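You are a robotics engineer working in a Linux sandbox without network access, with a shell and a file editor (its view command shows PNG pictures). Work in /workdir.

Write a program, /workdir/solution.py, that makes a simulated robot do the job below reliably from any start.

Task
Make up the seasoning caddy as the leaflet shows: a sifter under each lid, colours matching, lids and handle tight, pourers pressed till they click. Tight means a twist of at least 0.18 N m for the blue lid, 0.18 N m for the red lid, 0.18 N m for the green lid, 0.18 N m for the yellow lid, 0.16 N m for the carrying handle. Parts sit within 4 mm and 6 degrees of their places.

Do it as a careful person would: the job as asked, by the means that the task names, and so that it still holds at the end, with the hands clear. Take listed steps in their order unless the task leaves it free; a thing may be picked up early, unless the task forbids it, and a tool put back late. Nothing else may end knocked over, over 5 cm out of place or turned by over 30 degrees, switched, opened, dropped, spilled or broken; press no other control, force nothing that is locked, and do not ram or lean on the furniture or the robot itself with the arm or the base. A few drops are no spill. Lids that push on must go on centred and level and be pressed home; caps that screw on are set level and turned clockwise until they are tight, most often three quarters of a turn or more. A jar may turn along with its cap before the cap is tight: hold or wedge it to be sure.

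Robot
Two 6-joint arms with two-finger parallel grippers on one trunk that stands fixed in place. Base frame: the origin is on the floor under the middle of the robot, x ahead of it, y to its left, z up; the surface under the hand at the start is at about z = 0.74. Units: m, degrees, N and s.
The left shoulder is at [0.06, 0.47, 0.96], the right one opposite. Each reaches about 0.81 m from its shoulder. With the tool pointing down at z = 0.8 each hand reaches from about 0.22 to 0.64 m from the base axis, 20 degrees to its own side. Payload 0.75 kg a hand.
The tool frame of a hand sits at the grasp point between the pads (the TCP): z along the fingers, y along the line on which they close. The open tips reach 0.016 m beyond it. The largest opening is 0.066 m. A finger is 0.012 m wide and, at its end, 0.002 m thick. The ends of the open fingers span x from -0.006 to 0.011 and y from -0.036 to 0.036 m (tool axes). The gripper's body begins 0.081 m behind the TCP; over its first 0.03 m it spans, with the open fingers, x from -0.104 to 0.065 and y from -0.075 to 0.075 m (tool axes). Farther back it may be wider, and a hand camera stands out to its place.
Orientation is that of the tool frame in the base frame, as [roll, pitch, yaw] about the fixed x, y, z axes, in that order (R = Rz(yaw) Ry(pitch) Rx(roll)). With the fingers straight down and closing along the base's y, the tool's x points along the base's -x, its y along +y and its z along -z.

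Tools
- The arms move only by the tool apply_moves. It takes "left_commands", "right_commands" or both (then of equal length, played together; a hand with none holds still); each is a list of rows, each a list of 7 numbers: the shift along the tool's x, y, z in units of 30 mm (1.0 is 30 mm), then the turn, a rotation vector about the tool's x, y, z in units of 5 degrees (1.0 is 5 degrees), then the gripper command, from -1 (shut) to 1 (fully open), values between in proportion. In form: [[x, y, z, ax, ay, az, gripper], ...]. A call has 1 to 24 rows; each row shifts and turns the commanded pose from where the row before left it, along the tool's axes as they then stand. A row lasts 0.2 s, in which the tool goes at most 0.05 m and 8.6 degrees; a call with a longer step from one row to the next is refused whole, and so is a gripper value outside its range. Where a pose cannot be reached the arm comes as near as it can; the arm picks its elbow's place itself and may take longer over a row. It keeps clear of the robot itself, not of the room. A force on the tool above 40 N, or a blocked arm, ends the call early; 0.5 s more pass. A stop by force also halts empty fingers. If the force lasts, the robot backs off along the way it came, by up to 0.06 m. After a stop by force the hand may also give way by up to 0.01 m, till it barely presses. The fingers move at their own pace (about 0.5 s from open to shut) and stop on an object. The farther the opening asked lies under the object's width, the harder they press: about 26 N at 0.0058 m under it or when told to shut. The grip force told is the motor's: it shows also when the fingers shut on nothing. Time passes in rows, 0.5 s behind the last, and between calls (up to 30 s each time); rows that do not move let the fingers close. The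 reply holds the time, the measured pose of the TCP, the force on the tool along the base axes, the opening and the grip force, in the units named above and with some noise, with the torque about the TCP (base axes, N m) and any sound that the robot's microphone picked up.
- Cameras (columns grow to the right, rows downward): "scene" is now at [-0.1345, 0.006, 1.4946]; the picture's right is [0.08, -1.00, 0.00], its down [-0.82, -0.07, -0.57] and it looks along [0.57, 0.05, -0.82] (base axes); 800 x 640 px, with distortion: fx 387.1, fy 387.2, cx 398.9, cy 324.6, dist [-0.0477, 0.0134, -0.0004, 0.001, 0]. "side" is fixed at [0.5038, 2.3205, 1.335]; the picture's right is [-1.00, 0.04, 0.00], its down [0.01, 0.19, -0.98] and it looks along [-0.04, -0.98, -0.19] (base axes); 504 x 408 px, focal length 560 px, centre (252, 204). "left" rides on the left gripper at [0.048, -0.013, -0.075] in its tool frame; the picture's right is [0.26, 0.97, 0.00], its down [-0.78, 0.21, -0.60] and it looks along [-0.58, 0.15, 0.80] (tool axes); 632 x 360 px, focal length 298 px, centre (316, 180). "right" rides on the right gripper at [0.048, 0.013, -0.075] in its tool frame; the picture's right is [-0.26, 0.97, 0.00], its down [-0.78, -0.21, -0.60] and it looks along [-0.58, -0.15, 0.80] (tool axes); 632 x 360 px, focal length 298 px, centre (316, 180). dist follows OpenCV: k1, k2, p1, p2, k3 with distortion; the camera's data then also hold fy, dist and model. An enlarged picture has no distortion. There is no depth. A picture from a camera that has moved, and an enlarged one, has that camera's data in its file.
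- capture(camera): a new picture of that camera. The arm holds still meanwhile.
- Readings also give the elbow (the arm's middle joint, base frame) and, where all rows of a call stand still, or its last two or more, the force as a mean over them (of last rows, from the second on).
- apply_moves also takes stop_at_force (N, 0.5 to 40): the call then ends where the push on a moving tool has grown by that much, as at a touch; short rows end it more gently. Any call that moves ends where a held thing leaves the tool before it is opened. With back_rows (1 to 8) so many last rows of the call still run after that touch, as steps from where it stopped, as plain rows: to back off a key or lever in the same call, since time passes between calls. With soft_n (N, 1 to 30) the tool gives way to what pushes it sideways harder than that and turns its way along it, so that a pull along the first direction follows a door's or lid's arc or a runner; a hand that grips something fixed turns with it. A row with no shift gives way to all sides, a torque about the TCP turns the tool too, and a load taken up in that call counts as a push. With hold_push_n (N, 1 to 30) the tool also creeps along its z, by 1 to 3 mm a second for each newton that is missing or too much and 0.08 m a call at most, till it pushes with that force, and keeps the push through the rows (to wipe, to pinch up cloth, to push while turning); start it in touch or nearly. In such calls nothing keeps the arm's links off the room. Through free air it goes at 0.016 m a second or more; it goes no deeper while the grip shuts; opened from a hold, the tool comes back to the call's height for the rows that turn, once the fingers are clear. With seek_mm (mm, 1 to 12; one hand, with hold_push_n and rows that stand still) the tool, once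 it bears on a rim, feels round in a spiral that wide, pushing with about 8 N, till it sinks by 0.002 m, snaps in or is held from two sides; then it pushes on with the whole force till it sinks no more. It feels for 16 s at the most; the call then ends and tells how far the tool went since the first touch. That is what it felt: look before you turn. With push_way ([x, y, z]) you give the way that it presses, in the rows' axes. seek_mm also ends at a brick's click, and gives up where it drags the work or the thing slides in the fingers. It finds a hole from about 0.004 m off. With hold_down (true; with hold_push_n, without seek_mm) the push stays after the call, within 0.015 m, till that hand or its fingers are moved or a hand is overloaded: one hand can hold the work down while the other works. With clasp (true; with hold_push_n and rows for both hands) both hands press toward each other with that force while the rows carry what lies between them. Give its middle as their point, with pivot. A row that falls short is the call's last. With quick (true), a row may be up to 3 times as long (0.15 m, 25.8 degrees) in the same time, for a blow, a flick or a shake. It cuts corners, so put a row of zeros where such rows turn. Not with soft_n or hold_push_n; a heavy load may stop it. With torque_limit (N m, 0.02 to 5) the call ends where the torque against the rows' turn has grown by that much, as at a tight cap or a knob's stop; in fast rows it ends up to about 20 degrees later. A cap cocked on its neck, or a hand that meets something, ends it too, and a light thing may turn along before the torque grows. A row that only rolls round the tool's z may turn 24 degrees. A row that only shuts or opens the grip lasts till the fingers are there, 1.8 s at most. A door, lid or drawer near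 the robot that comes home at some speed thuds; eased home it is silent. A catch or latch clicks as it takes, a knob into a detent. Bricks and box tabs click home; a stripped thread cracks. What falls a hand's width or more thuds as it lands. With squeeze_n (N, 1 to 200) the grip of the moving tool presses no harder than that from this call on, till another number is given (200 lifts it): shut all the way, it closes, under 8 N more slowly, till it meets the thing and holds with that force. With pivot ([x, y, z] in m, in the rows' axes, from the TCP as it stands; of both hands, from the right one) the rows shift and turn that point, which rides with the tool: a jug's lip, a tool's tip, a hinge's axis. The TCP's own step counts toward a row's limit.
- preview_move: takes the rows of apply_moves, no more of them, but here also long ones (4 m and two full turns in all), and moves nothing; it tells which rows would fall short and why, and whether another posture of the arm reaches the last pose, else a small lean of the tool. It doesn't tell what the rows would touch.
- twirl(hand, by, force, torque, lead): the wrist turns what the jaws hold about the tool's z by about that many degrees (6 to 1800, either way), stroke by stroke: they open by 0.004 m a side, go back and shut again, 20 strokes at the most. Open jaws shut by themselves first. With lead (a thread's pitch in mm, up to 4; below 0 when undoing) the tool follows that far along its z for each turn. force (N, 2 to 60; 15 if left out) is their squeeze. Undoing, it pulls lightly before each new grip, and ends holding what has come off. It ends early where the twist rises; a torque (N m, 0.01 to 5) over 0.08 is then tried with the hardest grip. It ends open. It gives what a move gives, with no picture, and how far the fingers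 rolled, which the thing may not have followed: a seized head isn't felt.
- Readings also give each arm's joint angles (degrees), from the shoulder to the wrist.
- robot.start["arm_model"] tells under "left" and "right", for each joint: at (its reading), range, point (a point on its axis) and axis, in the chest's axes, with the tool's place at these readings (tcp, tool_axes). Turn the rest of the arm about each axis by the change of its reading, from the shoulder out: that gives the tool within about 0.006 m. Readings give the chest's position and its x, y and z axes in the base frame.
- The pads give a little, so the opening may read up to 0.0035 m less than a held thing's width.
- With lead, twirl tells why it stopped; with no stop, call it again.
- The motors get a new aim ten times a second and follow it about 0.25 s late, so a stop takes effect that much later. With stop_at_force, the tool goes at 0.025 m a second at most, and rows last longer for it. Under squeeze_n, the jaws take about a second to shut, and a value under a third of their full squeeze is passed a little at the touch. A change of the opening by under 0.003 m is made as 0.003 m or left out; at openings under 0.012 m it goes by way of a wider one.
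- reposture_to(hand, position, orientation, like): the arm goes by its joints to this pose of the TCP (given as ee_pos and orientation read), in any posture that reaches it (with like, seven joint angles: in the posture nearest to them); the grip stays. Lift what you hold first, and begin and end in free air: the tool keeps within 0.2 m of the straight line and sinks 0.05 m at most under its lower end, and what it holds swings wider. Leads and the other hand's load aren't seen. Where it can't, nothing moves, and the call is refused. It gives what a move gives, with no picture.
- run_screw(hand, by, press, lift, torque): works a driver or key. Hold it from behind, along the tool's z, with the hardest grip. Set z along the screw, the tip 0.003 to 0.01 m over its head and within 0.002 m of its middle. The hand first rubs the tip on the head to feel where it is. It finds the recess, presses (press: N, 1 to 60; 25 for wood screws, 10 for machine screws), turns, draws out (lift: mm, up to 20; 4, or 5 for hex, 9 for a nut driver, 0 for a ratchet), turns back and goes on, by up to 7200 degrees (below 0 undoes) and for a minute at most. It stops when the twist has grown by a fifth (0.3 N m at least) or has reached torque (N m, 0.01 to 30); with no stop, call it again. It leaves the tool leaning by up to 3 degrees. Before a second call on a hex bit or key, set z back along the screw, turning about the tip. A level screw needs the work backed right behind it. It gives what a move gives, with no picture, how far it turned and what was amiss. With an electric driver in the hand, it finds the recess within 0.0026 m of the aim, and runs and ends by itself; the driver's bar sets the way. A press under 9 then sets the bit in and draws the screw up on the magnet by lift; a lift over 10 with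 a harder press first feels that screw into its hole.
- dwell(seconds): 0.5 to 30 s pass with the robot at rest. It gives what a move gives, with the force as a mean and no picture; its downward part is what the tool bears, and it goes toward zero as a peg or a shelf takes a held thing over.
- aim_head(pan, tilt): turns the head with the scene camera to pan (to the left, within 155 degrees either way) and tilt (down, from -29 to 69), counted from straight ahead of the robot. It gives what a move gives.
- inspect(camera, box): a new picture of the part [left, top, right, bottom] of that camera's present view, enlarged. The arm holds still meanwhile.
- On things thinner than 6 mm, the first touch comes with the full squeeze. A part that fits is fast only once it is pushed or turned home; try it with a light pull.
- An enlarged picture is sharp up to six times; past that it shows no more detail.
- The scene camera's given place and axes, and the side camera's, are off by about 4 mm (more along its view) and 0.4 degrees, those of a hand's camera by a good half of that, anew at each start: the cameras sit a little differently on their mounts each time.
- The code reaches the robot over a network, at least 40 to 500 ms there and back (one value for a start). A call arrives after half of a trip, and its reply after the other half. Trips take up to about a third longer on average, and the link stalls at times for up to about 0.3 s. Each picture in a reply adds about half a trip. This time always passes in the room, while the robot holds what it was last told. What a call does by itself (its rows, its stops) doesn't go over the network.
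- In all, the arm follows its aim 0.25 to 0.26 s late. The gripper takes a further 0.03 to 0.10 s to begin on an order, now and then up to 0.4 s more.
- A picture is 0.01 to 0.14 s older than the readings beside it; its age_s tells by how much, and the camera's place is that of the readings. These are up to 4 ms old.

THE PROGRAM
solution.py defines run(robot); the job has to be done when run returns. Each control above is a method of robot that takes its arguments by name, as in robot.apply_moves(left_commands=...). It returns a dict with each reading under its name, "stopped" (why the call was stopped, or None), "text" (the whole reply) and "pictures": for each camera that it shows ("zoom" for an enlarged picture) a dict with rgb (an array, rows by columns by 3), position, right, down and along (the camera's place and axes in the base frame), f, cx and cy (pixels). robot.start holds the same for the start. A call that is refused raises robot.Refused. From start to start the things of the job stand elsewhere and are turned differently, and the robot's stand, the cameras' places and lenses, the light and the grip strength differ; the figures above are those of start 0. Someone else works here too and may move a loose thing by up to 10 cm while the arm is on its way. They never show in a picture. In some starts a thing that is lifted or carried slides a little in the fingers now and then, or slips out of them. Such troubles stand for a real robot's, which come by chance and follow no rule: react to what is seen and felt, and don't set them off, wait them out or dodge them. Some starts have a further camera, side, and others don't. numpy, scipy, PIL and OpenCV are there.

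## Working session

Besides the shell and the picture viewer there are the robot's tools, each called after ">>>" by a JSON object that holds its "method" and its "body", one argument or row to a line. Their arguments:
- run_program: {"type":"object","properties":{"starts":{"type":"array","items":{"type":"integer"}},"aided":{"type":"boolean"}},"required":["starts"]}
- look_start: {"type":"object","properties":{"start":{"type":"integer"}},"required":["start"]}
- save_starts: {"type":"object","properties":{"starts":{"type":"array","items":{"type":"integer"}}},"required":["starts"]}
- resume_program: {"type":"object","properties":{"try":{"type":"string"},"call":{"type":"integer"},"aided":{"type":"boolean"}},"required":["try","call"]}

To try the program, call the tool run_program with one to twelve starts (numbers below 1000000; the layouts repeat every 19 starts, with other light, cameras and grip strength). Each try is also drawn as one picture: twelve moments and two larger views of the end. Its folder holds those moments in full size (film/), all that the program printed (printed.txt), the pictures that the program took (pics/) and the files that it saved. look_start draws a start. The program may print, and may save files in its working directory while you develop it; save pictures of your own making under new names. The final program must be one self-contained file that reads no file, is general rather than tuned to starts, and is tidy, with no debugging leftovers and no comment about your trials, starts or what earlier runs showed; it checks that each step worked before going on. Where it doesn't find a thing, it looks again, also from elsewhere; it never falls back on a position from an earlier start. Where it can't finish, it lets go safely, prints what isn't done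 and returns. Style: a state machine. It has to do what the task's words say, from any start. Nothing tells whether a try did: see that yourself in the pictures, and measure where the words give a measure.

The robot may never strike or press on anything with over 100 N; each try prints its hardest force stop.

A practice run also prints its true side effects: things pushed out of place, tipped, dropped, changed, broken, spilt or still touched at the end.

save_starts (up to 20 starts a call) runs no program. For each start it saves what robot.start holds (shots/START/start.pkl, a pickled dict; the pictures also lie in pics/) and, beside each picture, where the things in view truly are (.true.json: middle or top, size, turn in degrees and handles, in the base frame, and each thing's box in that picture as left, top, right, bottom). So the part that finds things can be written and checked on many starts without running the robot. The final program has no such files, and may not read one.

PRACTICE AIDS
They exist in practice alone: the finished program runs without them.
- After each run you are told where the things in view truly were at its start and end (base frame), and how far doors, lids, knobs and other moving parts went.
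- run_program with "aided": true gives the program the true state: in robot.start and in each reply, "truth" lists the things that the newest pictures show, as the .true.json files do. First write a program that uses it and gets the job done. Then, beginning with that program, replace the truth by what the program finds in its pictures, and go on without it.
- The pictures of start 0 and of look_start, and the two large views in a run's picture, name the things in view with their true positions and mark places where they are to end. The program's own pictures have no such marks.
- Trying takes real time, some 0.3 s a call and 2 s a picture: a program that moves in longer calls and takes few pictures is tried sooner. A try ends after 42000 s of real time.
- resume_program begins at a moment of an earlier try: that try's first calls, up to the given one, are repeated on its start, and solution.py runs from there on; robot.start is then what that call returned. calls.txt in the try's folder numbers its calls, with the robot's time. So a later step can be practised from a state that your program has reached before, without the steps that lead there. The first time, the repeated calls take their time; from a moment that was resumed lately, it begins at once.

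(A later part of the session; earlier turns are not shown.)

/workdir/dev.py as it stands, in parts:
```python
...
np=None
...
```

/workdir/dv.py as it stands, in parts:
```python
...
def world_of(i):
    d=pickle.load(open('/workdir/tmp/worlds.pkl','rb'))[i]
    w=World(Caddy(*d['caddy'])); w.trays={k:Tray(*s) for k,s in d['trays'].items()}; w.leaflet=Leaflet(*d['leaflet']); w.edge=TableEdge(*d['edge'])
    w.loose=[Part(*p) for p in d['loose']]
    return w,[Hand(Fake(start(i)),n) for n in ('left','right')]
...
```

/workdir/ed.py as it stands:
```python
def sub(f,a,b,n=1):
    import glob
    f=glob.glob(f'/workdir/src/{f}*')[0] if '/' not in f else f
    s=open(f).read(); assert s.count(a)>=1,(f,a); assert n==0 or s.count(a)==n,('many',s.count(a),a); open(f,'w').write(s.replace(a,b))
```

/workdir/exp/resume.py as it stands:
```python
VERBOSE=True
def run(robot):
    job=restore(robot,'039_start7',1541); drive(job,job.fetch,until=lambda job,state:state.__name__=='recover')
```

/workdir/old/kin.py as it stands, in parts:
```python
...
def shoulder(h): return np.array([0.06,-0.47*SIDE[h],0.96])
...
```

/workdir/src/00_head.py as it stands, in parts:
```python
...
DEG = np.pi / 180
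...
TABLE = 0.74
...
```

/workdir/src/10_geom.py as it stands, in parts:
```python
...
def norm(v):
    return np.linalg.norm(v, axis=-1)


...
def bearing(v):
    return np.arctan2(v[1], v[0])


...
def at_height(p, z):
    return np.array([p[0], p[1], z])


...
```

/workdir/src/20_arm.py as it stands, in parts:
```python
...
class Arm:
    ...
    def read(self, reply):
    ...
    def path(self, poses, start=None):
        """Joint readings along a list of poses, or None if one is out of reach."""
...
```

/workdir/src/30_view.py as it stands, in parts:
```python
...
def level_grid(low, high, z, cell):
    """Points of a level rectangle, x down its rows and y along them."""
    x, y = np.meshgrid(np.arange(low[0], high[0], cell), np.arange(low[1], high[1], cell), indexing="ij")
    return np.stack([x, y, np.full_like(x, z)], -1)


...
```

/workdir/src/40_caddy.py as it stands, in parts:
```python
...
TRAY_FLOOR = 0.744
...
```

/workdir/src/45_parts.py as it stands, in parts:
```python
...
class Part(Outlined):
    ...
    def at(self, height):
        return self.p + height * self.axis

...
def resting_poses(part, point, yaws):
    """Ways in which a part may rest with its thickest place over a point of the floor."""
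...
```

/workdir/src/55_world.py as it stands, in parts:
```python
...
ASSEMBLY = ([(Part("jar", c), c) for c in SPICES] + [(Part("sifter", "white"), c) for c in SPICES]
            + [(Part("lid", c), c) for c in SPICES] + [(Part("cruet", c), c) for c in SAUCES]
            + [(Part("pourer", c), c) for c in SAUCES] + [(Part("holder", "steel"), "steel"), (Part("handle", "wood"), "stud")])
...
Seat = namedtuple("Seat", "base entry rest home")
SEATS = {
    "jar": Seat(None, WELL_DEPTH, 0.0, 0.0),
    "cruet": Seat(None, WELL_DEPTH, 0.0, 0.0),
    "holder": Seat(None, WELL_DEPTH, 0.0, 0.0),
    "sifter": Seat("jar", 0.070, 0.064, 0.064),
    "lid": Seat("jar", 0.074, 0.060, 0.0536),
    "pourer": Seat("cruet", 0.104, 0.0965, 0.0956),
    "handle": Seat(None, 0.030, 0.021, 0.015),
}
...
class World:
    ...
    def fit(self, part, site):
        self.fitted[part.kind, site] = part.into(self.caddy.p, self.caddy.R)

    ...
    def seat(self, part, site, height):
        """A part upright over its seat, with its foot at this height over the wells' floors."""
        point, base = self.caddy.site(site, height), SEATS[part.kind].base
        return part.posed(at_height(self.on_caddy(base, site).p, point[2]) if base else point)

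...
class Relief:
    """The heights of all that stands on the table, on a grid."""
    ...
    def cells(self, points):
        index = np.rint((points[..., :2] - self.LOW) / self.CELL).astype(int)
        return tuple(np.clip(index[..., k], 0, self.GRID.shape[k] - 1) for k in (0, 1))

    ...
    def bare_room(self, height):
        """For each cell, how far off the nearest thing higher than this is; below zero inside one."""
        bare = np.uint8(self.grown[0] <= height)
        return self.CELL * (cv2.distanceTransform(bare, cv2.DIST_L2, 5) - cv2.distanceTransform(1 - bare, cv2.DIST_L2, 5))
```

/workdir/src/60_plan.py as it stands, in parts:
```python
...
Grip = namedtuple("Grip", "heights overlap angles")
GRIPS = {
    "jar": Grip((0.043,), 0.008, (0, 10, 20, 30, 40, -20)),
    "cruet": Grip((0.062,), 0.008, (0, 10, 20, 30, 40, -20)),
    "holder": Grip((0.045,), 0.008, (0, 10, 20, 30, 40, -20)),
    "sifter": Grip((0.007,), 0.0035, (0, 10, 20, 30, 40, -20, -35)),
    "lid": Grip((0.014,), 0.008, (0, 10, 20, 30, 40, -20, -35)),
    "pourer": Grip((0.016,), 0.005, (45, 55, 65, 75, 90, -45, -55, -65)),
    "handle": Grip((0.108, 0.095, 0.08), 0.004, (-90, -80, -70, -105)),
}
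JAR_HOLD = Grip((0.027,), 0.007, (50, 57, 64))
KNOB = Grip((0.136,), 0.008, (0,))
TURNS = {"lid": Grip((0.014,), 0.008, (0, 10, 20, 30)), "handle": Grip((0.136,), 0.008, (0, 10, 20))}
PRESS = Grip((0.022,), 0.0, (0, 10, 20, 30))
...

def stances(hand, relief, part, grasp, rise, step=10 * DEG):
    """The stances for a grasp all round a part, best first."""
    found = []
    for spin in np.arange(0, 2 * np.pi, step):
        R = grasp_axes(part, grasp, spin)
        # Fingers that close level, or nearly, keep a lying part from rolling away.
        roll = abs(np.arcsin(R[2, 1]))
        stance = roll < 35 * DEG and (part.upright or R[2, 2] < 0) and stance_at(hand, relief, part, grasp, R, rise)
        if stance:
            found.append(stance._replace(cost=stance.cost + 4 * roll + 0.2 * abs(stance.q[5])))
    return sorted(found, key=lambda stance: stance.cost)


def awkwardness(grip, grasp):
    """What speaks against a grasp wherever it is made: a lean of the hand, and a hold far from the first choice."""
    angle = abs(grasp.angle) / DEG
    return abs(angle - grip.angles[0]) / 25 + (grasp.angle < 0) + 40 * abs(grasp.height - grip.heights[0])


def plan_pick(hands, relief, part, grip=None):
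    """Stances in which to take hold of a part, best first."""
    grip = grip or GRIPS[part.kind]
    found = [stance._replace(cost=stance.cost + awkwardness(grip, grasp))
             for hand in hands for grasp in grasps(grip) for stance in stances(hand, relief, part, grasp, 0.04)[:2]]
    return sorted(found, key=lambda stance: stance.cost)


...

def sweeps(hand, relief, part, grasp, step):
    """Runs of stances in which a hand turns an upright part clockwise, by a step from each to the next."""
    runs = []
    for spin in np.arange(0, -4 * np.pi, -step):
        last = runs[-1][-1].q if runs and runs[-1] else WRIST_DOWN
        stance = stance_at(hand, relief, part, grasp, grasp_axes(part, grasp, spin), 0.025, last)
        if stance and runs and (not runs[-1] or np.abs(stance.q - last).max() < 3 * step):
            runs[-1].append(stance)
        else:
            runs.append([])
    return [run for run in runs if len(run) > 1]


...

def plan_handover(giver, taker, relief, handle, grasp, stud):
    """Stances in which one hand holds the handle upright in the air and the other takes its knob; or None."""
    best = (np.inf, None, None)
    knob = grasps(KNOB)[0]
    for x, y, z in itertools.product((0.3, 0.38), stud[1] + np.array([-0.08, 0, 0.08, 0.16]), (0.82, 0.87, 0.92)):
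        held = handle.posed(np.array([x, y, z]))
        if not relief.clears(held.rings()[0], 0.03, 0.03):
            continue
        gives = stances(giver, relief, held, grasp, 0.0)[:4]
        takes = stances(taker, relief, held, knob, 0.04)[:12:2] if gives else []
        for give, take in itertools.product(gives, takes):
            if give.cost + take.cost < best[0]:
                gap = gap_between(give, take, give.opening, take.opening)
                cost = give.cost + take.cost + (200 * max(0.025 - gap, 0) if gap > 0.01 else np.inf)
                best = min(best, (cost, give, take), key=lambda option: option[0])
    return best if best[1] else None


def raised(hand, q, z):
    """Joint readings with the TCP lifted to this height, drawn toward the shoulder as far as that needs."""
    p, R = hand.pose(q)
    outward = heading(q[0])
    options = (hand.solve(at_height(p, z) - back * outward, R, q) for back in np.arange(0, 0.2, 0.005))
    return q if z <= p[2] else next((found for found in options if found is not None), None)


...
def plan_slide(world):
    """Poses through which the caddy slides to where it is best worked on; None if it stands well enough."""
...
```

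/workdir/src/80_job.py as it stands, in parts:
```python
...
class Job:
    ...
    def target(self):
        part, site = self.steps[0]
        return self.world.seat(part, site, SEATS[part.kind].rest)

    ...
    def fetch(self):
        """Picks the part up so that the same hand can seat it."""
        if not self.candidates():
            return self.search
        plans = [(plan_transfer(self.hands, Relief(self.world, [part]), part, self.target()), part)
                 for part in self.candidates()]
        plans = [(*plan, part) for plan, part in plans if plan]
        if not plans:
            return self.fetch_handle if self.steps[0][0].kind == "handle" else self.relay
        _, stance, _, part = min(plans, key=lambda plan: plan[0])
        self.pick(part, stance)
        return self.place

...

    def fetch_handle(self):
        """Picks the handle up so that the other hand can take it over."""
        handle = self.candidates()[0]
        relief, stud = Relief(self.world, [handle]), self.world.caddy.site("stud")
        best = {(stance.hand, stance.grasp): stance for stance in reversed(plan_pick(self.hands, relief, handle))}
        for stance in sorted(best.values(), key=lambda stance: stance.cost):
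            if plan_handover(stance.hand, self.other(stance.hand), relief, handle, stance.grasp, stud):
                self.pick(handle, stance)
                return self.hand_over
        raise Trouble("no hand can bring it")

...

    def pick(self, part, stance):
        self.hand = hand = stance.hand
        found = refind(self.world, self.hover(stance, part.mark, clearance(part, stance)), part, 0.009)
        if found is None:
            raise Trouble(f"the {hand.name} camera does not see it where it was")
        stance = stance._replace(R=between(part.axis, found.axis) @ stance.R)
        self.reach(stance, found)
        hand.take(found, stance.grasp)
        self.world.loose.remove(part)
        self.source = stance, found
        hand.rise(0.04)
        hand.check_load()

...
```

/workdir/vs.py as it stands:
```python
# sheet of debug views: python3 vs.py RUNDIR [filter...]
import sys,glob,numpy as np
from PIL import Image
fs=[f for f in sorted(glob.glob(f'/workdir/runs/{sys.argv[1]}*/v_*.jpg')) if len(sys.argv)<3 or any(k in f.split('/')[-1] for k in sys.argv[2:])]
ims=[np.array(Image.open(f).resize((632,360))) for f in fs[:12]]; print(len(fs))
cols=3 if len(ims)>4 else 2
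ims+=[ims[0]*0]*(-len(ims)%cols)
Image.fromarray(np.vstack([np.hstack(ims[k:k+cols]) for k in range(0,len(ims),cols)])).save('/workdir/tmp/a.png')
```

```bash
cd /workdir && cp -r src old/src_handover && python3 - <<'E'
from ed import sub
import re
sub('60','''    "handle": Grip((0.108, 0.095, 0.08), 0.004, (-90, -80, -70, -105)),
}
''','''    "handle": Grip((0.135,), 0.008, (-70, -60, -80, -90, -100, 0, 10)),
}
# Further grips that serve to move a part to another spot.
RELAY_GRIPS = GRIPS | {"handle": Grip((0.09, 0.11, 0.06, 0.035), 0.004, (90, 75, 105, 60, 120, -90, -75, -105, -60, -120))}
''')
sub('60','''KNOB = Grip((0.136,), 0.008, (0,))
''','')
sub('60','''def stances(hand, relief''','''@functools.lru_cache(maxsize=200)
def stances(hand, relief''')
sub('60','''    angle = abs(grasp.angle) / DEG
    return abs(angle - grip.angles[0]) / 25 + (grasp.angle < 0) + 40 * abs(grasp.height - grip.heights[0])''','''    angle, first = grasp.angle / DEG, grip.angles[0]
    return abs(abs(angle) - abs(first)) / 25 + ((angle < 0) != (first < 0)) + 40 * abs(grasp.height - grip.heights[0])''')
s=open('src/60_plan.py').read()
a=s.index('def plan_pick('); b=s.index('def sweeps(')
s=s[:a]+'''def plan_pick(hands, relief, part, grip):
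    """Stances in which to take hold of a part, best first."""
    found = [stance._replace(cost=stance.cost + awkwardness(grip, grasp))
             for hand in hands for grasp in grasps(grip) for stance in stances(hand, relief, part, grasp, 0.04)[:2]]
    return sorted(found, key=lambda stance: stance.cost)


def plan_transfer(hands, relief, part, target, grips=GRIPS):
    """The cost and the pair of stances that best pick a part up and set it down as target; or None."""
    best = (np.inf, None, None)
    for pick in plan_pick(hands, relief, part, grips[part.kind]):
        for place in stances(pick.hand, relief, target, pick.grasp, 0.035)[:4] if pick.cost < best[0] else []:
            cost = pick.cost + place.cost + 0.2 * norm(place.q - pick.q)
            best = min(best, (cost, pick, place), key=lambda option: option[0])
    return best if best[1] else None


def free_spots(world, relief, part, toward):
    """The part set down on bare, flat places, those nearest to a point first."""
    front = world.edge.p[0] + 0.05
    floor = world.floor(level_grid((front, -0.5), (0.6, 0.7), TABLE, 0.04).reshape(-1, 3))
    rooms = {z: relief.bare_room(z + 0.001) for z in (TABLE, TRAY_FLOOR)}
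    for point in floor[np.argsort(norm(floor - at_height(toward, TABLE)))]:
        for spot in resting_poses(part, point, np.arange(0, 360, 60) * DEG):
            core = np.linspace(spot.p, spot.at(spot.height), 8)
            if rooms[point[2]][relief.cells(core)].min() > part.radius + 0.018 and core[:, 0].min() > front - 0.001:
                yield spot


def plan_relay(world, hands, relief, part, target):
    """The cost and the stances of a transfer to a spot from which a hand can seat the part, and that spot; or None."""
    options = []
    for giver in hands:
        toward = np.array([0.38, (giver.shoulder[1] + target.p[1]) / 2])
        spots = free_spots(world, relief, part, toward) if plan_pick([giver], relief, part, RELAY_GRIPS[part.kind]) else []
        for spot in itertools.islice(spots, 30):
            second = plan_transfer(hands, relief, spot, target)
            first = second and plan_transfer([giver], relief, part, spot, RELAY_GRIPS)
            if first:
                options.append((first[0] + second[0], *first[1:], spot))
    return min(options, key=lambda option: option[0], default=None)


'''+s[b:]
a=s.index('def plan_handover('); b=s.index('def raised(')
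s=s[:a]+s[b:]
open('src/60_plan.py','w').write(s)
s=open('src/80_job.py').read()
a=s.index('    def fetch_handle('); b=s.index('    def pick(')
s=s[:a]+s[b:]
s=s.replace('return self.fetch_handle if self.steps[0][0].kind == "handle" else self.relay','return self.relay')
open('src/80_job.py','w').write(s)
sub('55','Seat(None, 0.030, 0.021, 0.015)','Seat(None, 0.030, 0.020, 0.015)')
E
cat > t11.py <<'E'
from dv import *
for i in map(int,sys.argv[1:]):
    w,hs=world_of(i); path=plan_slide(w)
    if path: w.caddy=path[-1]
    h=[p for p in w.loose if p.kind=='handle'][0]; w.loose=[h]
    for part,site in ASSEMBLY[:-1]: w.fit(w.seat(part,site,SEATS[part.kind].home),site)
    r=Relief(w,[h]); tg=w.seat(h,'stud',.02); t0=time.time()
    plan=plan_transfer(hs,r,h,tg)
    s='%2d %s %4.0f: '%(i,np.round(h.at(.135)[:2],2),bearing(h.axis)/DEG)
    if not plan:
        plan=plan_relay(w,hs,r,h,tg); s+='RELAY '+('' if not plan else '%s %.0f h%.0f '%(np.round(plan[3].at(.135)[:2],2),bearing(plan[3].axis)/DEG,plan[1].grasp.height*1e3))
    s+='NONE' if not plan else '%.1f %s %.0f pick %.1f place %.1f'%(plan[0],plan[1].hand.name,plan[1].grasp.angle/DEG,plan[1].cost,plan[2].cost)
    print(s,'%.0fs'%(time.time()-t0))
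E
python3 t11.py 4 5 7 10 11 12 17 1 13; python3 build.py exp/dev.py exp/full.py exp/resume.py
```

```text
 4 [ 0.63 -0.05]   50: RELAY [ 0.5  -0.14] 120 h90 4.0 right 120 pick 2.1 place 0.4 2s
 5 [ 0.22 -0.24]  168: RELAY [ 0.35 -0.06] 180 h90 2.0 right 90 pick 0.4 place 0.5 3s
 7 [ 0.61 -0.27]  -92: 1.1 right -70 pick 0.3 place 0.4 0s
10 [ 0.55 -0.06]   84: RELAY [ 0.5  -0.14] 120 h90 2.5 right 105 pick 0.8 place 0.4 3s
11 [ 0.65 -0.15]  -41: RELAY [ 0.57 -0.26] -60 h60 9.2 right 105 pick 7.5 place 0.4 2s
12 [ 0.64 -0.1 ]   63: RELAY [ 0.53 -0.18] 120 h90 4.0 right 105 pick 2.2 place 0.4 2s
17 [ 0.64 -0.33]   -4: RELAY [ 0.45 -0.14] 0 h90 2.0 right 90 pick 0.1 place 0.2 2s
 1 [ 0.58 -0.18]  -12: 0.9 right -70 pick 0.3 place 0.4 0s
13 [ 0.57 -0.29]  -23: 0.9 right -70 pick 0.3 place 0.5 0s
```

>>> {"method": "resume_program", "body": {
  "try": "039_start7",
  "call": 1541,
  "aided": true
}}

```text
start 7: the program ran to its end; ended at 2760 s after 113 calls; force stops 0; side effects: none; picture: runs/042_start7/film.png
truly, at the start (base frame, m): bamboo caddy middle [0.496, 0.026, 0.761], turned 75.0 degrees; salt jar middle [0.535, 0.276, 0.779], turned -168.0 degrees; sifter middle [0.343, -0.161, 0.745], turned -121.0 degrees; chilli jar middle [0.448, 0.425, 0.779], turned -90.0 degrees; sifter middle [0.422, -0.295, 0.749], turned 136.0 degrees; pepper jar middle [0.457, 0.335, 0.779], turned 171.0 degrees; sifter middle [0.645, -0.308, 0.749], turned -98.0 degrees; cumin jar middle [0.538, 0.425, 0.779], turned -90.0 degrees; sifter middle [0.481, -0.249, 0.749], turned -89.0 degrees; soy cruet middle [0.628, 0.34, 0.796], turned -90.0 degrees; vinegar cruet middle [0.608, 0.418, 0.796], turned -142.0 degrees; toothpick holder middle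 [0.604, 0.274, 0.774], turned -71.0 degrees; blue lid middle [0.538, -0.215, 0.755], turned -90.0 degrees; red lid middle [0.623, -0.385, 0.755], turned -90.0 degrees; green lid middle [0.525, -0.401, 0.755], turned 106.0 degrees; yellow lid middle [0.56, -0.284, 0.755], turned 12.0 degrees
truly, at the end (base frame, m): bamboo caddy middle [0.432, 0.081, 0.761], turned -4.0 degrees; salt jar middle [0.322, 0.051, 0.787], turned -123.0 degrees; chilli jar middle [0.394, 0.046, 0.787], turned 70.0 degrees; pepper jar middle [0.464, 0.041, 0.787], turned -12.0 degrees; cumin jar middle [0.538, 0.035, 0.787], turned -91.0 degrees; soy cruet middle [0.326, 0.127, 0.804], turned -120.0 degrees; vinegar cruet middle [0.542, 0.113, 0.804], turned -172.0 degrees; toothpick holder middle [0.485, 0.117, 0.782], turned -61.0 degrees; blue lid middle [0.322, 0.051, 0.818], turned -9.0 degrees; red lid middle [0.394, 0.046, 0.818], turned 121.0 degrees; green lid middle [0.464, 0.041, 0.818], turned 21.0 degrees; yellow lid middle [0.538, 0.035, 0.818], turned 73.0 degrees; black pourer middle [0.326, 0.127, 0.867], turned 41.0 degrees; orange pourer middle [0.542, 0.113, 0.867], turned 123.0 degrees; carrying handle middle [0.422, 0.112, 0.843], turned -92.0 degrees; parts tray middle [0.538, 0.34, 0.745], turned -90.0 degrees
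handle: it does not come tight
```

```bash
cd /workdir; grep -v "move.*F \[.*\] $" runs/042_start7/dev.log | cut -c1-200; python3 vs.py 042
```

```text
[1541 2569s] checkpoint fetch handle
[1544 2577s]   refind handle [ 1.88  1.55 -0.66] turn 5 plain 0.88 TRUE-est [-6.9 -2.5 -1.2] tilt 88/89
[1551 2586s] checkpoint place handle
[1554 2595s]   load handle shift [0.74 1.97 3.49] axis [-0.52 -0.85 -1.42] clar 0.67 w 32.4 TRUE-est [-5.   0.4  2.7] tilt 2/2 
[1555 2596s]     move right err [-0.64  1.1   2.68] F [ 0.2 -0.3  1.5] foot z 40.8
[1556 2596s]   load handle shift [ 0.04  0.05 -0.05] axis [0. 0. 0.] clar 0.68 w 32.4 TRUE-est [-4.2  0.3  2.1] tilt 1/1 
[1557 2597s]     move right err [-0.71 -0.04  1.42] F [-2.7 -8.6  2.4] foot z 35.5
[1558 2599s]     move right err [-0.68 -0.63  0.04] F [ -2.9 -10.    5.2] foot z 18.1
[1562 2603s]   seated handle [-0.18 -0.3  -1.91] [-0.06 -0.12] plain 0.54 TRUE-est [-4.4  0.3  1.9] tilt 0/0
[1562 2603s] checkpoint screw handle
[1568 2623s]   seated handle [ 0.22  0.43 -2.01] [ 0.09 -0.19] plain 0.67 TRUE-est [-4.5  0.3  2. ] tilt 0/0
[1568 2623s]   turn left tilt 0 x45 open 50 to go 3.0 9.0
[1592 2654s]     ease Fz 1.0 twists [0.15 0.14 0.14 0.15 0.12 0.11 0.14 0.18 0.16 0.14 0.15 0.13 0.17 0.15 0.11 0.18 0.15 0.15]
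[1616 2691s]     ease Fz 9.8 twists [0.16 0.16 0.11 0.16 0.16 0.16 0.12 0.14 0.14 0.18 0.14 0.1  0.14 0.18 0.13 0.15 0.1 ]
[1623 2710s]   seated handle [-0.16  0.73  0.45] [ 0.05 -0.18] plain 0.60 TRUE-est [-4.5  0.   2.5] tilt 0/0
[1623 2710s]   turn left tilt 0 x45 open 50 to go 0.5 13.0
[1647 2740s]     ease Fz 10.2 twists [0.12 0.11 0.18 0.14 0.17 0.14 0.2  0.12 0.15 0.11 0.15 0.16 0.2  0.13 0.13 0.12 0.12 0.14]
[1654 2759s]   seated handle [-0.49  0.51 -0.58] [ 0.06 -0.18] plain 0.63 TRUE-est [-4.1 -0.1  2.6] tilt 0/0
[1654 2759s] TROUBLE screw handle it does not come tight
7
```

View /workdir/tmp/a.png

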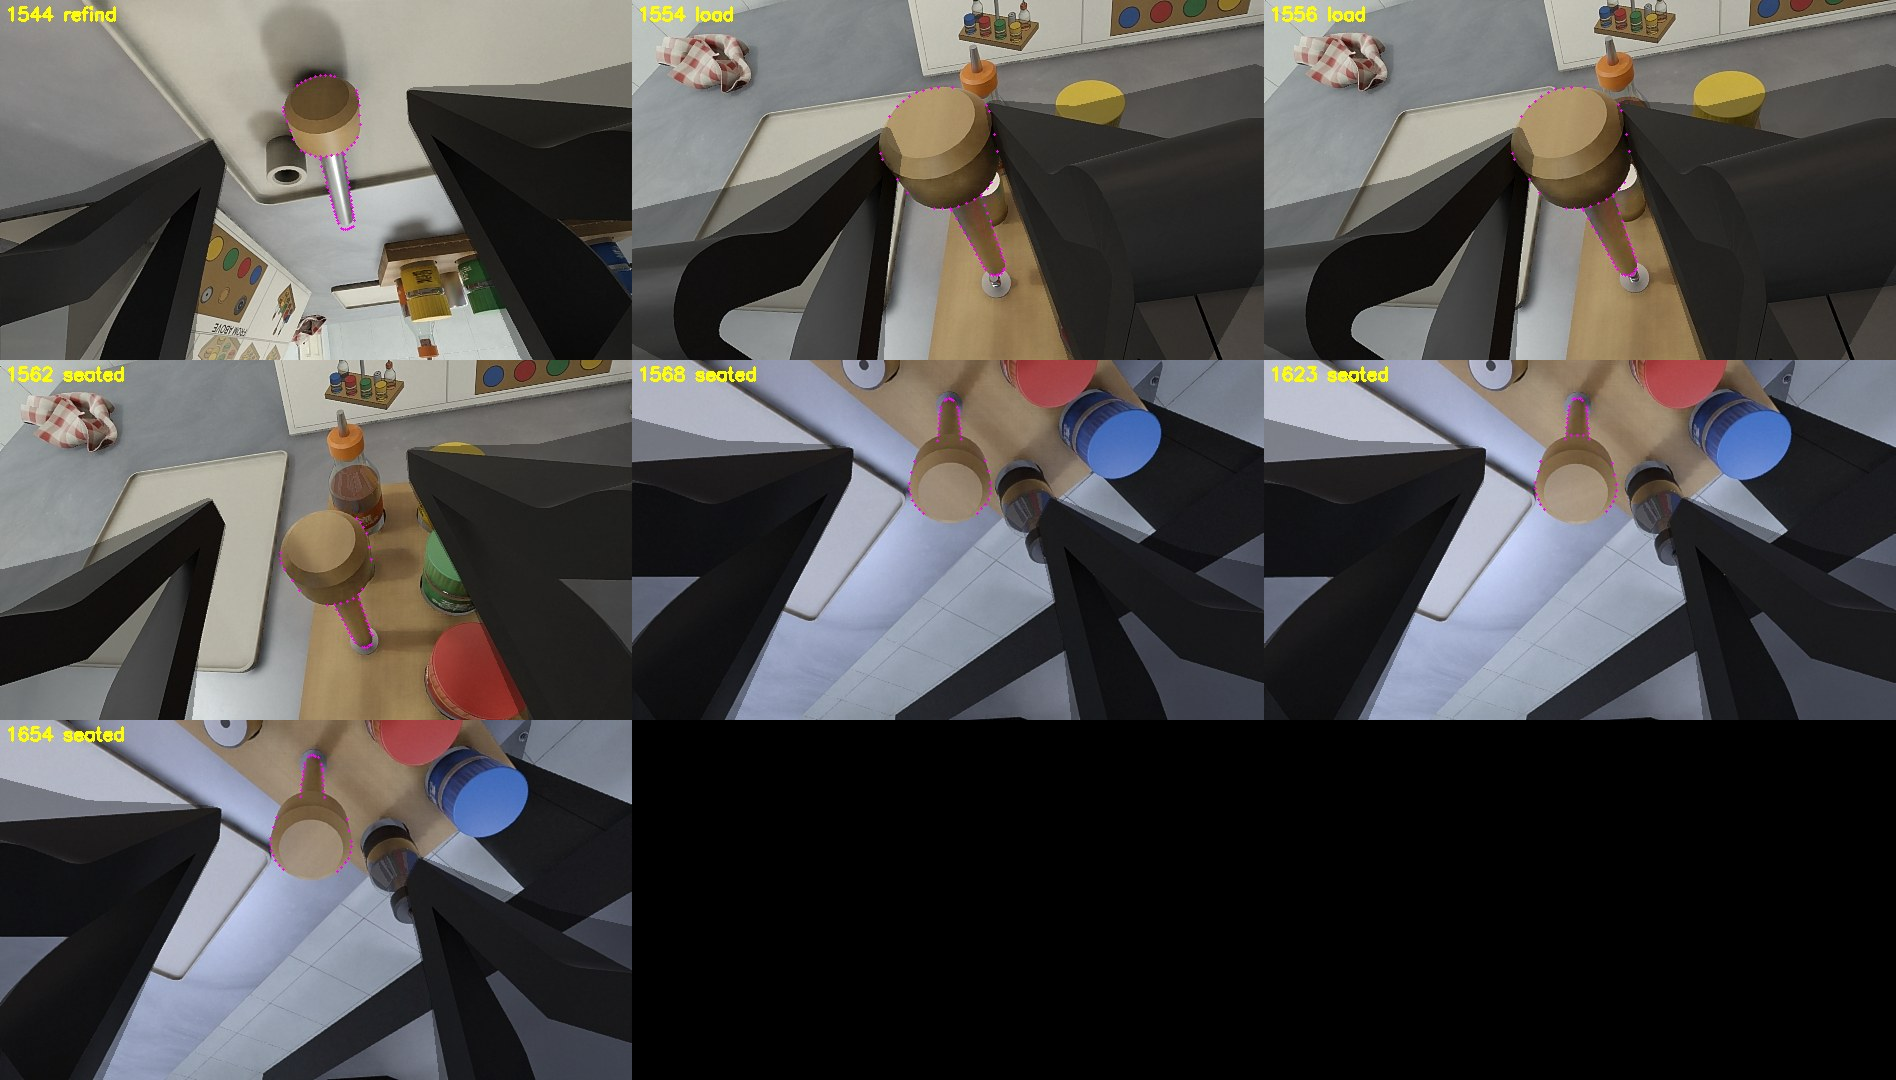

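```bash
cd /workdir && wc -l src/* && cat src/00_head* src/10_geom* src/20_arm*
```

```text
    24 src/00_head.py
    88 src/10_geom.py
   242 src/20_arm.py
   234 src/30_view.py
   139 src/40_caddy.py
   220 src/45_parts.py
   290 src/50_hand.py
   129 src/55_world.py
   330 src/60_plan.py
   130 src/70_eye.py
   412 src/80_job.py
  2238 total
"""Makes up the seasoning caddy in the order of its leaflet.

Lengths are in metres and angles in radians unless a name says otherwise.
"""
import copy
import functools
import itertools
from collections import Counter, namedtuple

import cv2
import numpy as np
from scipy.sparse import csgraph, csr_matrix
from scipy.spatial import cKDTree
from scipy.spatial.transform import Rotation

DEG = np.pi / 180
UP = np.array([0.0, 0.0, 1.0])
TABLE = 0.74


class Trouble(Exception):
    """A step did not work out; the message says what was seen or felt."""


# ---------------------------------------------------------------- geometry

def rot_x(a):
    c, s = np.cos(a), np.sin(a)
    return np.array([[1.0, 0, 0], [0, c, -s], [0, s, c]])


def rot_y(a):
    c, s = np.cos(a), np.sin(a)
    return np.array([[c, 0, s], [0, 1.0, 0], [-s, 0, c]])


def rot_z(a):
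    c, s = np.cos(a), np.sin(a)
    return np.array([[c, -s, 0], [s, c, 0], [0, 0, 1.0]])


def rot(vector):
    return cv2.Rodrigues(np.asarray(vector, float))[0]


def rot_vector(R):
    return Rotation.from_matrix(R).as_rotvec()


def norm(v):
    return np.linalg.norm(v, axis=-1)


def unit(v):
    v = np.asarray(v, float)
    return v / np.maximum(norm(v), 1e-12)[..., None]


def wrap(a):
    return (a + np.pi) % (2 * np.pi) - np.pi


def bearing(v):
    return np.arctan2(v[1], v[0])


def heading(a):
    """Level unit vectors at the bearings a."""
    a = np.asarray(a, float)
    return np.stack([np.cos(a), np.sin(a), 0 * a], -1)


def at_height(p, z):
    return np.array([p[0], p[1], z])


def between(a, b):
    """The smallest rotation that turns direction a into direction b."""
    axis = np.cross(a, b)
    return rot(unit(axis) * np.arctan2(norm(axis), np.dot(a, b)))


def angle_between(a, b):
    return np.arctan2(norm(np.cross(a, b)), np.dot(a, b))


def hand_axes(yaw, tilt=0.0):
    """Fingers down and leaning by tilt toward the bearing yaw, the hand's camera on the other side."""
    return rot_z(yaw) @ rot_y(np.pi - tilt)


def gauss_newton(residual, x, steps=3, scale=None):
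    """Least squares; with scale, its first residuals are weighted down beyond that size.

    residual(x) returns (measured residuals, prior residuals). Returns x and its information matrix.
    """
    x = np.array(x, float)
    for _ in range(steps):
        data, prior = residual(x)
        r = np.concatenate([data, prior])
        J = np.stack([(np.concatenate(residual(x + 1e-6 * e)) - r) / 1e-6 for e in np.eye(len(x))], 1)
        step = np.zeros(len(x))
        for _ in range(4 if scale else 1):
            w = np.ones(len(r))
            if scale:
                w[:len(data)] = 1 / (1 + ((r + J @ step)[:len(data)] / scale) ** 2)
            info = J.T @ (J * w[:, None]) + 1e-9 * np.eye(len(x))
            step = -np.linalg.solve(info, J.T @ (w * r))
        x += step
    return x, info


# ---------------------------------------------------------------- arms

UPPER_ARM = np.array([0.05955, 0.0, 0.3])
FOREARM = 0.3
TOOL = 0.1996
OPEN = 0.066
# The readings hold only while the elbow stays well bent.
JOINT_LOW = np.array([-170, -100, 35, -150, -100, -171]) * DEG
JOINT_HIGH = np.array([170, 69, 165, 150, 121, 171]) * DEG
LEAST_BEND = 10 * DEG
WRIST_DOWN, WRIST_UP = np.array([[0, 0, 0, 0, 1.0, 0], [0, 0, 0, 0, -1.0, 0]])
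STIFFNESS = np.array([70.0, 146.0, 140.0, 25.0, 35.0, 18.0])
FRICTION_PLAY = np.array([0.22, 0.70, 0.42, 0.12, 0.18, 0.35]) * DEG
STILL = np.array([0.04, 0.05, 0.08, 0.1, 0.1, 0.2]) * DEG
# Calibration: five joint offsets, shift and turn of the base, shift and turn of the camera.
CALIBRATION_SPREAD = np.concatenate([np.array([1, 1, 5, 4, 4]) * DEG, [0.01] * 3, np.array([0.5, 0.5, 2]) * DEG,
                                     [0.003] * 3, [0.3 * DEG] * 3])


def chain(q):
    """TCP, tool axes, joint points and joint axes, from the shoulder, for the joint angles q."""
    waist = rot_z(q[0])
    upper = waist @ rot_y(q[1])
    fore = upper @ rot_y(q[2])
    elbow = upper @ UPPER_ARM
    wrist = elbow + FOREARM * fore[:, 2]
    rolled = fore @ rot_z(q[3])
    R = rolled @ rot_y(q[4]) @ rot_z(q[5])
    points = np.array([0 * elbow, 0 * elbow, elbow, wrist, wrist, wrist])
    axes = np.array([UP, waist[:, 1], waist[:, 1], fore[:, 2], rolled[:, 1], R[:, 2]])
    return wrist + TOOL * R[:, 2], R, points, axes


def inverse(p, R, near):
    """Joint angles for a pose from the shoulder, with the wrist bent and rolled as in near; None if out of reach."""
    wrist = p - TOOL * R[:, 2]
    upper, bend = norm(UPPER_ARM), np.arctan2(UPPER_ARM[0], UPPER_ARM[2])
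    c = (wrist @ wrist - upper ** 2 - FOREARM ** 2) / (2 * upper * FOREARM)
    if abs(c) > 1:
        return None
    e = np.arccos(c)
    waist = bearing(wrist)
    shoulder = (np.arctan2(norm(wrist[:2]), wrist[2]) - bend
                - np.arctan2(FOREARM * np.sin(e), upper + FOREARM * np.cos(e)))
    M = (rot_z(waist) @ rot_y(shoulder + e + bend)).T @ R
    way = 1.0 if near[4] > 0 else -1.0
    return np.array([waist, shoulder, e + bend, np.arctan2(way * M[1, 2], way * M[0, 2]),
                     way * np.arccos(np.clip(M[2, 2], -1, 1)),
                     near[5] + wrap(np.arctan2(way * M[2, 1], -way * M[2, 0]) - near[5])])


def wrench_torques(q, force, torque=(0, 0, 0)):
    """The joint torques with which the tool exerts this force and torque at the TCP."""
    p, _, points, axes = chain(q)
    return np.cross(axes, p - points) @ np.asarray(force, float) + axes @ np.asarray(torque, float)


def sag(q):
    """How far each motor's aim must lead its joint to bear the arm's weight."""
    _, R, points, axes = chain(q)
    upper, fore, tool = (axes @ np.cross(v, 9.81 * UP) for v in (points[2], points[3] - points[2], R[:, 2]))
    return np.array([0, 0.2 * upper[1] + 0.225 * fore[1] - 0.2, 0.2 * fore[2], 0.07 * tool[3], 0.025 * tool[4], 0]) * DEG


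class Arm:
    """One arm: its calibrated kinematics, and moves that make up for its soft, rubbing joints."""

    def __init__(self, robot, name):
        self.robot, self.name = robot, name
        self.side = 1.0 if name == "right" else -1.0
        model = robot.start["arm_model"][name]
        self.shoulder = np.array(robot.start["chest position"]) + model["point"][1]
        self.calibration = np.zeros(len(CALIBRATION_SPREAD))
        self.lens = np.array([0.0477, 0.0126 * self.side, -0.0752])
        along = unit([-0.5769, -0.1528 * self.side, 0.8024])
        right = unit(np.cross(along, -UP))
        self.lens_axes = np.stack([right, np.cross(along, right), along], 1) * [-1, -1, 1]
        self.opening = OPEN
        self.play = np.stack([0 * FRICTION_PLAY, FRICTION_PLAY], 1)
        self.play_spread = np.tile(np.eye(2) * (0.12 * DEG) ** 2, (6, 1, 1))
        self.read(robot.start)
        self.aim = self.q + sag(self.q)

    # -- kinematics

    def read(self, reply):
        get = lambda key: np.array(reply[f"{self.name}_{key}"], float)
        angles = get("joint angles")[[0, 1, 3, 4, 5, 6]] * DEG * [self.side, 1, 1, self.side, 1, self.side]
        # The TCP's reading is finer than the rounded joint readings, so it sharpens them.
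        p, _, points, axes = chain(angles)
        J = np.cross(axes, p - points).T
        self.q = angles + J.T @ np.linalg.solve(J @ J.T + 0.01 * np.eye(3), get("ee_pos") - self.shoulder - p)
        self.width, self.grip_force = float(get("grip_width")), float(get("grip_force"))
        self.force, self.torque = get("force"), get("ft_torque")
        self.reply = reply

    def pose(self, q=None, calibration=None):
        """Where the TCP truly is at the joint readings q, and its axes."""
        c = self.calibration if calibration is None else calibration
        p, R = chain((self.q if q is None else q) + np.r_[0, c[:5]])[:2]
        base = rot(c[8:11])
        return self.shoulder + c[5:8] + base @ p, base @ R

    def mount(self, calibration=None):
        """The camera's place and axes in the tool frame."""
        c = self.calibration if calibration is None else calibration
        return self.lens + c[11:14], self.lens_axes @ rot(c[14:17])

    def camera(self, q=None, calibration=None):
        p, R = self.pose(q, calibration)
        lens, axes = self.mount(calibration)
        return p + R @ lens, R @ axes

    def solve(self, p, R, near=WRIST_DOWN, margin=0.0):
        """The joint readings that put the TCP truly at this pose, the wrist as in near; or None."""
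        c = self.calibration
        base = rot(c[8:11])
        q = inverse(base.T @ (p - self.shoulder - c[5:8]), base.T @ R, near + np.r_[0, c[:5]])
        if q is None:
            return None
        q -= np.r_[0, c[:5]]
        within = np.all(q > JOINT_LOW + margin) and np.all(q < JOINT_HIGH - margin)
        return q if within and abs(q[4]) > LEAST_BEND + margin else None

    def path(self, poses, start=None):
        """Joint readings along a list of poses, or None if one is out of reach."""
        qs = [self.q if start is None else start]
        for p, R in poses:
            qs.append(self.solve(p, R, qs[-1]))
            if qs[-1] is None:
                return None
        return qs[1:]

    # -- moves

    def lead(self, q, force=(0, 0, 0), torque=(0, 0, 0)):
        """How far the aims lead the joints, friction apart, when the tool exerts this force and torque."""
        return sag(q) + wrench_torques(q, force, torque) / STIFFNESS

    def send(self, aims, openings=None, **options):
        """Runs the motors' aims through these joint angles, a row each."""
        rows, ends = [], []
        last = self.aim
        for k, aim in enumerate(aims):
            (p0, R0), (p1, R1) = chain(last)[:2], chain(aim)[:2]
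            turn = max(norm(rot_vector(R0.T @ R1)), np.abs(aim - last).max() / 2)
            parts = int(max(1, np.ceil(norm(p1 - p0) / 0.045), np.ceil(turn / (8 * DEG))))
            if openings is not None:
                self.opening = openings[k]
            for q in np.linspace(last, aim, parts + 1)[1:]:
                p1, R1 = chain(q)[:2]
                rows.append([*(R0.T @ (p1 - p0) / 0.03), *(rot_vector(R0.T @ R1) / (5 * DEG)),
                             np.clip(2 * self.opening / OPEN - 1, -1, 1)])
                ends.append(q)
                p0, R0 = p1, R1
            last = aim
        for k in range(0, len(rows), 24):
            commands = {f"{self.name}_commands": np.array(rows[k:k + 24]).tolist()}
            reply = self.robot.apply_moves(**commands, **options)
            self.read(reply)
            self.aim = ends[k:k + 24][-1]
            if reply["stopped"]:
                self.find_aim()
                return reply["stopped"]
            if "leant on" in reply["text"]:
                return "it leant on something"
        return None

    def find_aim(self):
        """Works out the motors' aims from the force reading, after a call was cut short."""
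        _, _, points, axes = chain(self.q)
        torques = np.r_[np.cross(axes[:3], points[3] - points[:3]) @ self.force, axes[3:] @ self.torque]
        self.aim = self.q + sag(self.q) - torques / STIFFNESS

    def follow(self, qs, force=(0, 0, 0), torque=(0, 0, 0), free=True, **options):
        """Moves through the joint readings qs, a row each. Returns why it was stopped, or None."""
        aims, first, last = [], self.q, self.q
            ahead = qs[min(k + 1, len(qs) - 1)] - last
            moving = np.abs(ahead) > STILL
            way = np.sign(ahead) * moving if k == 0 else np.where(moving, np.sign(ahead), way)
            aims.append(q + self.lead(q, force, torque) + self.play[:, 0] + way * self.play[:, 1])
            last = np.where(moving, q, last)
        stopped = self.send(aims, **options)
        if free and not stopped:
            self.learn_play(way * (way * (self.q - first) > 0.12 * DEG))
        return stopped

    def learn_play(self, way):
        """Learns from the joints that have just slid how far their aims must lead: a bias, and friction."""
        self.play_spread[:, 0, 0] += (0.05 * DEG) ** 2
        for j in np.nonzero(way)[0]:
            h, spread = np.array([1.0, way[j]]), self.play_spread[j]
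            surprise = (self.aim - self.q - self.lead(self.q))[j] - h @ self.play[j]
            gain = spread @ h / (h @ spread @ h + (0.15 * DEG) ** 2)
            self.play[j] += gain * np.clip(surprise, -0.5 * DEG, 0.5 * DEG)
            self.play_spread[j] = spread - np.outer(gain, h @ spread)

    def line(self, p, R=None, step=0.03, turn=6 * DEG):
        """Joint readings along a straight, eased move to this pose, or None."""
        p0, R0 = self.pose()
        vector = np.zeros(3) if R is None else rot_vector(R @ R0.T)
        count = int(max(1, np.ceil(1.3 * norm(p - p0) / step), np.ceil(1.3 * norm(vector) / turn)))
        return self.path([(p0 + s * (p - p0), rot(s * vector) @ R0) for s in eased(count)])

    def sparing_waist(self, q, point):
        """Joint readings that put a point of the tool where q does, but spare the waist a step too fine for it."""
        step = q[0] - self.q[0]
        if abs(step) > 0.4 * DEG:
            return q
        _, _, points, axes = chain(q)
        J = np.vstack([np.cross(axes, point - self.shoulder - points).T, 0.05 * axes.T])
        return q + step * np.r_[-1, np.linalg.lstsq(J[:, 1:], J[:, 0], rcond=None)[0]]

    def swing(self, q):
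        """Goes to the joint readings q by the joints, through free air."""
        return self.follow(joint_steps(self.q, q))

    def restart(self, q):
        """Goes to q by an absolute order, after which the motors' aims are known exactly."""
        aim = q + self.lead(q)
        p, R = chain(aim)[:2]
        like = np.insert(aim * [self.side, 1, 1, self.side, 1, self.side], 2, 0) / DEG
        self.read(self.robot.reposture_to(
            hand=self.name, position=(p + self.shoulder).tolist(), like=like.tolist(),
            orientation=Rotation.from_matrix(R).as_euler("xyz", degrees=True).tolist()))
        self.aim = aim

    def grip(self, opening, **options):
        return self.send([self.aim], [opening], **options)


def eased(count):
    """Shares of a move after each of its rows, slower at both ends."""
    s = np.linspace(0, 1, count + 1)[1:]
    return s - 0.6 * np.sin(2 * np.pi * s) / (2 * np.pi) if count > 2 else s


def joint_steps(a, b):
    """Joint readings along an eased move from a to b, a row each."""
    rows = max(norm(chain(b)[0] - chain(a)[0]) / 0.027, np.abs(b - a).max() / (5 * DEG))
    return [a + s * (b - a) for s in eased(int(np.ceil(rows)))]
```

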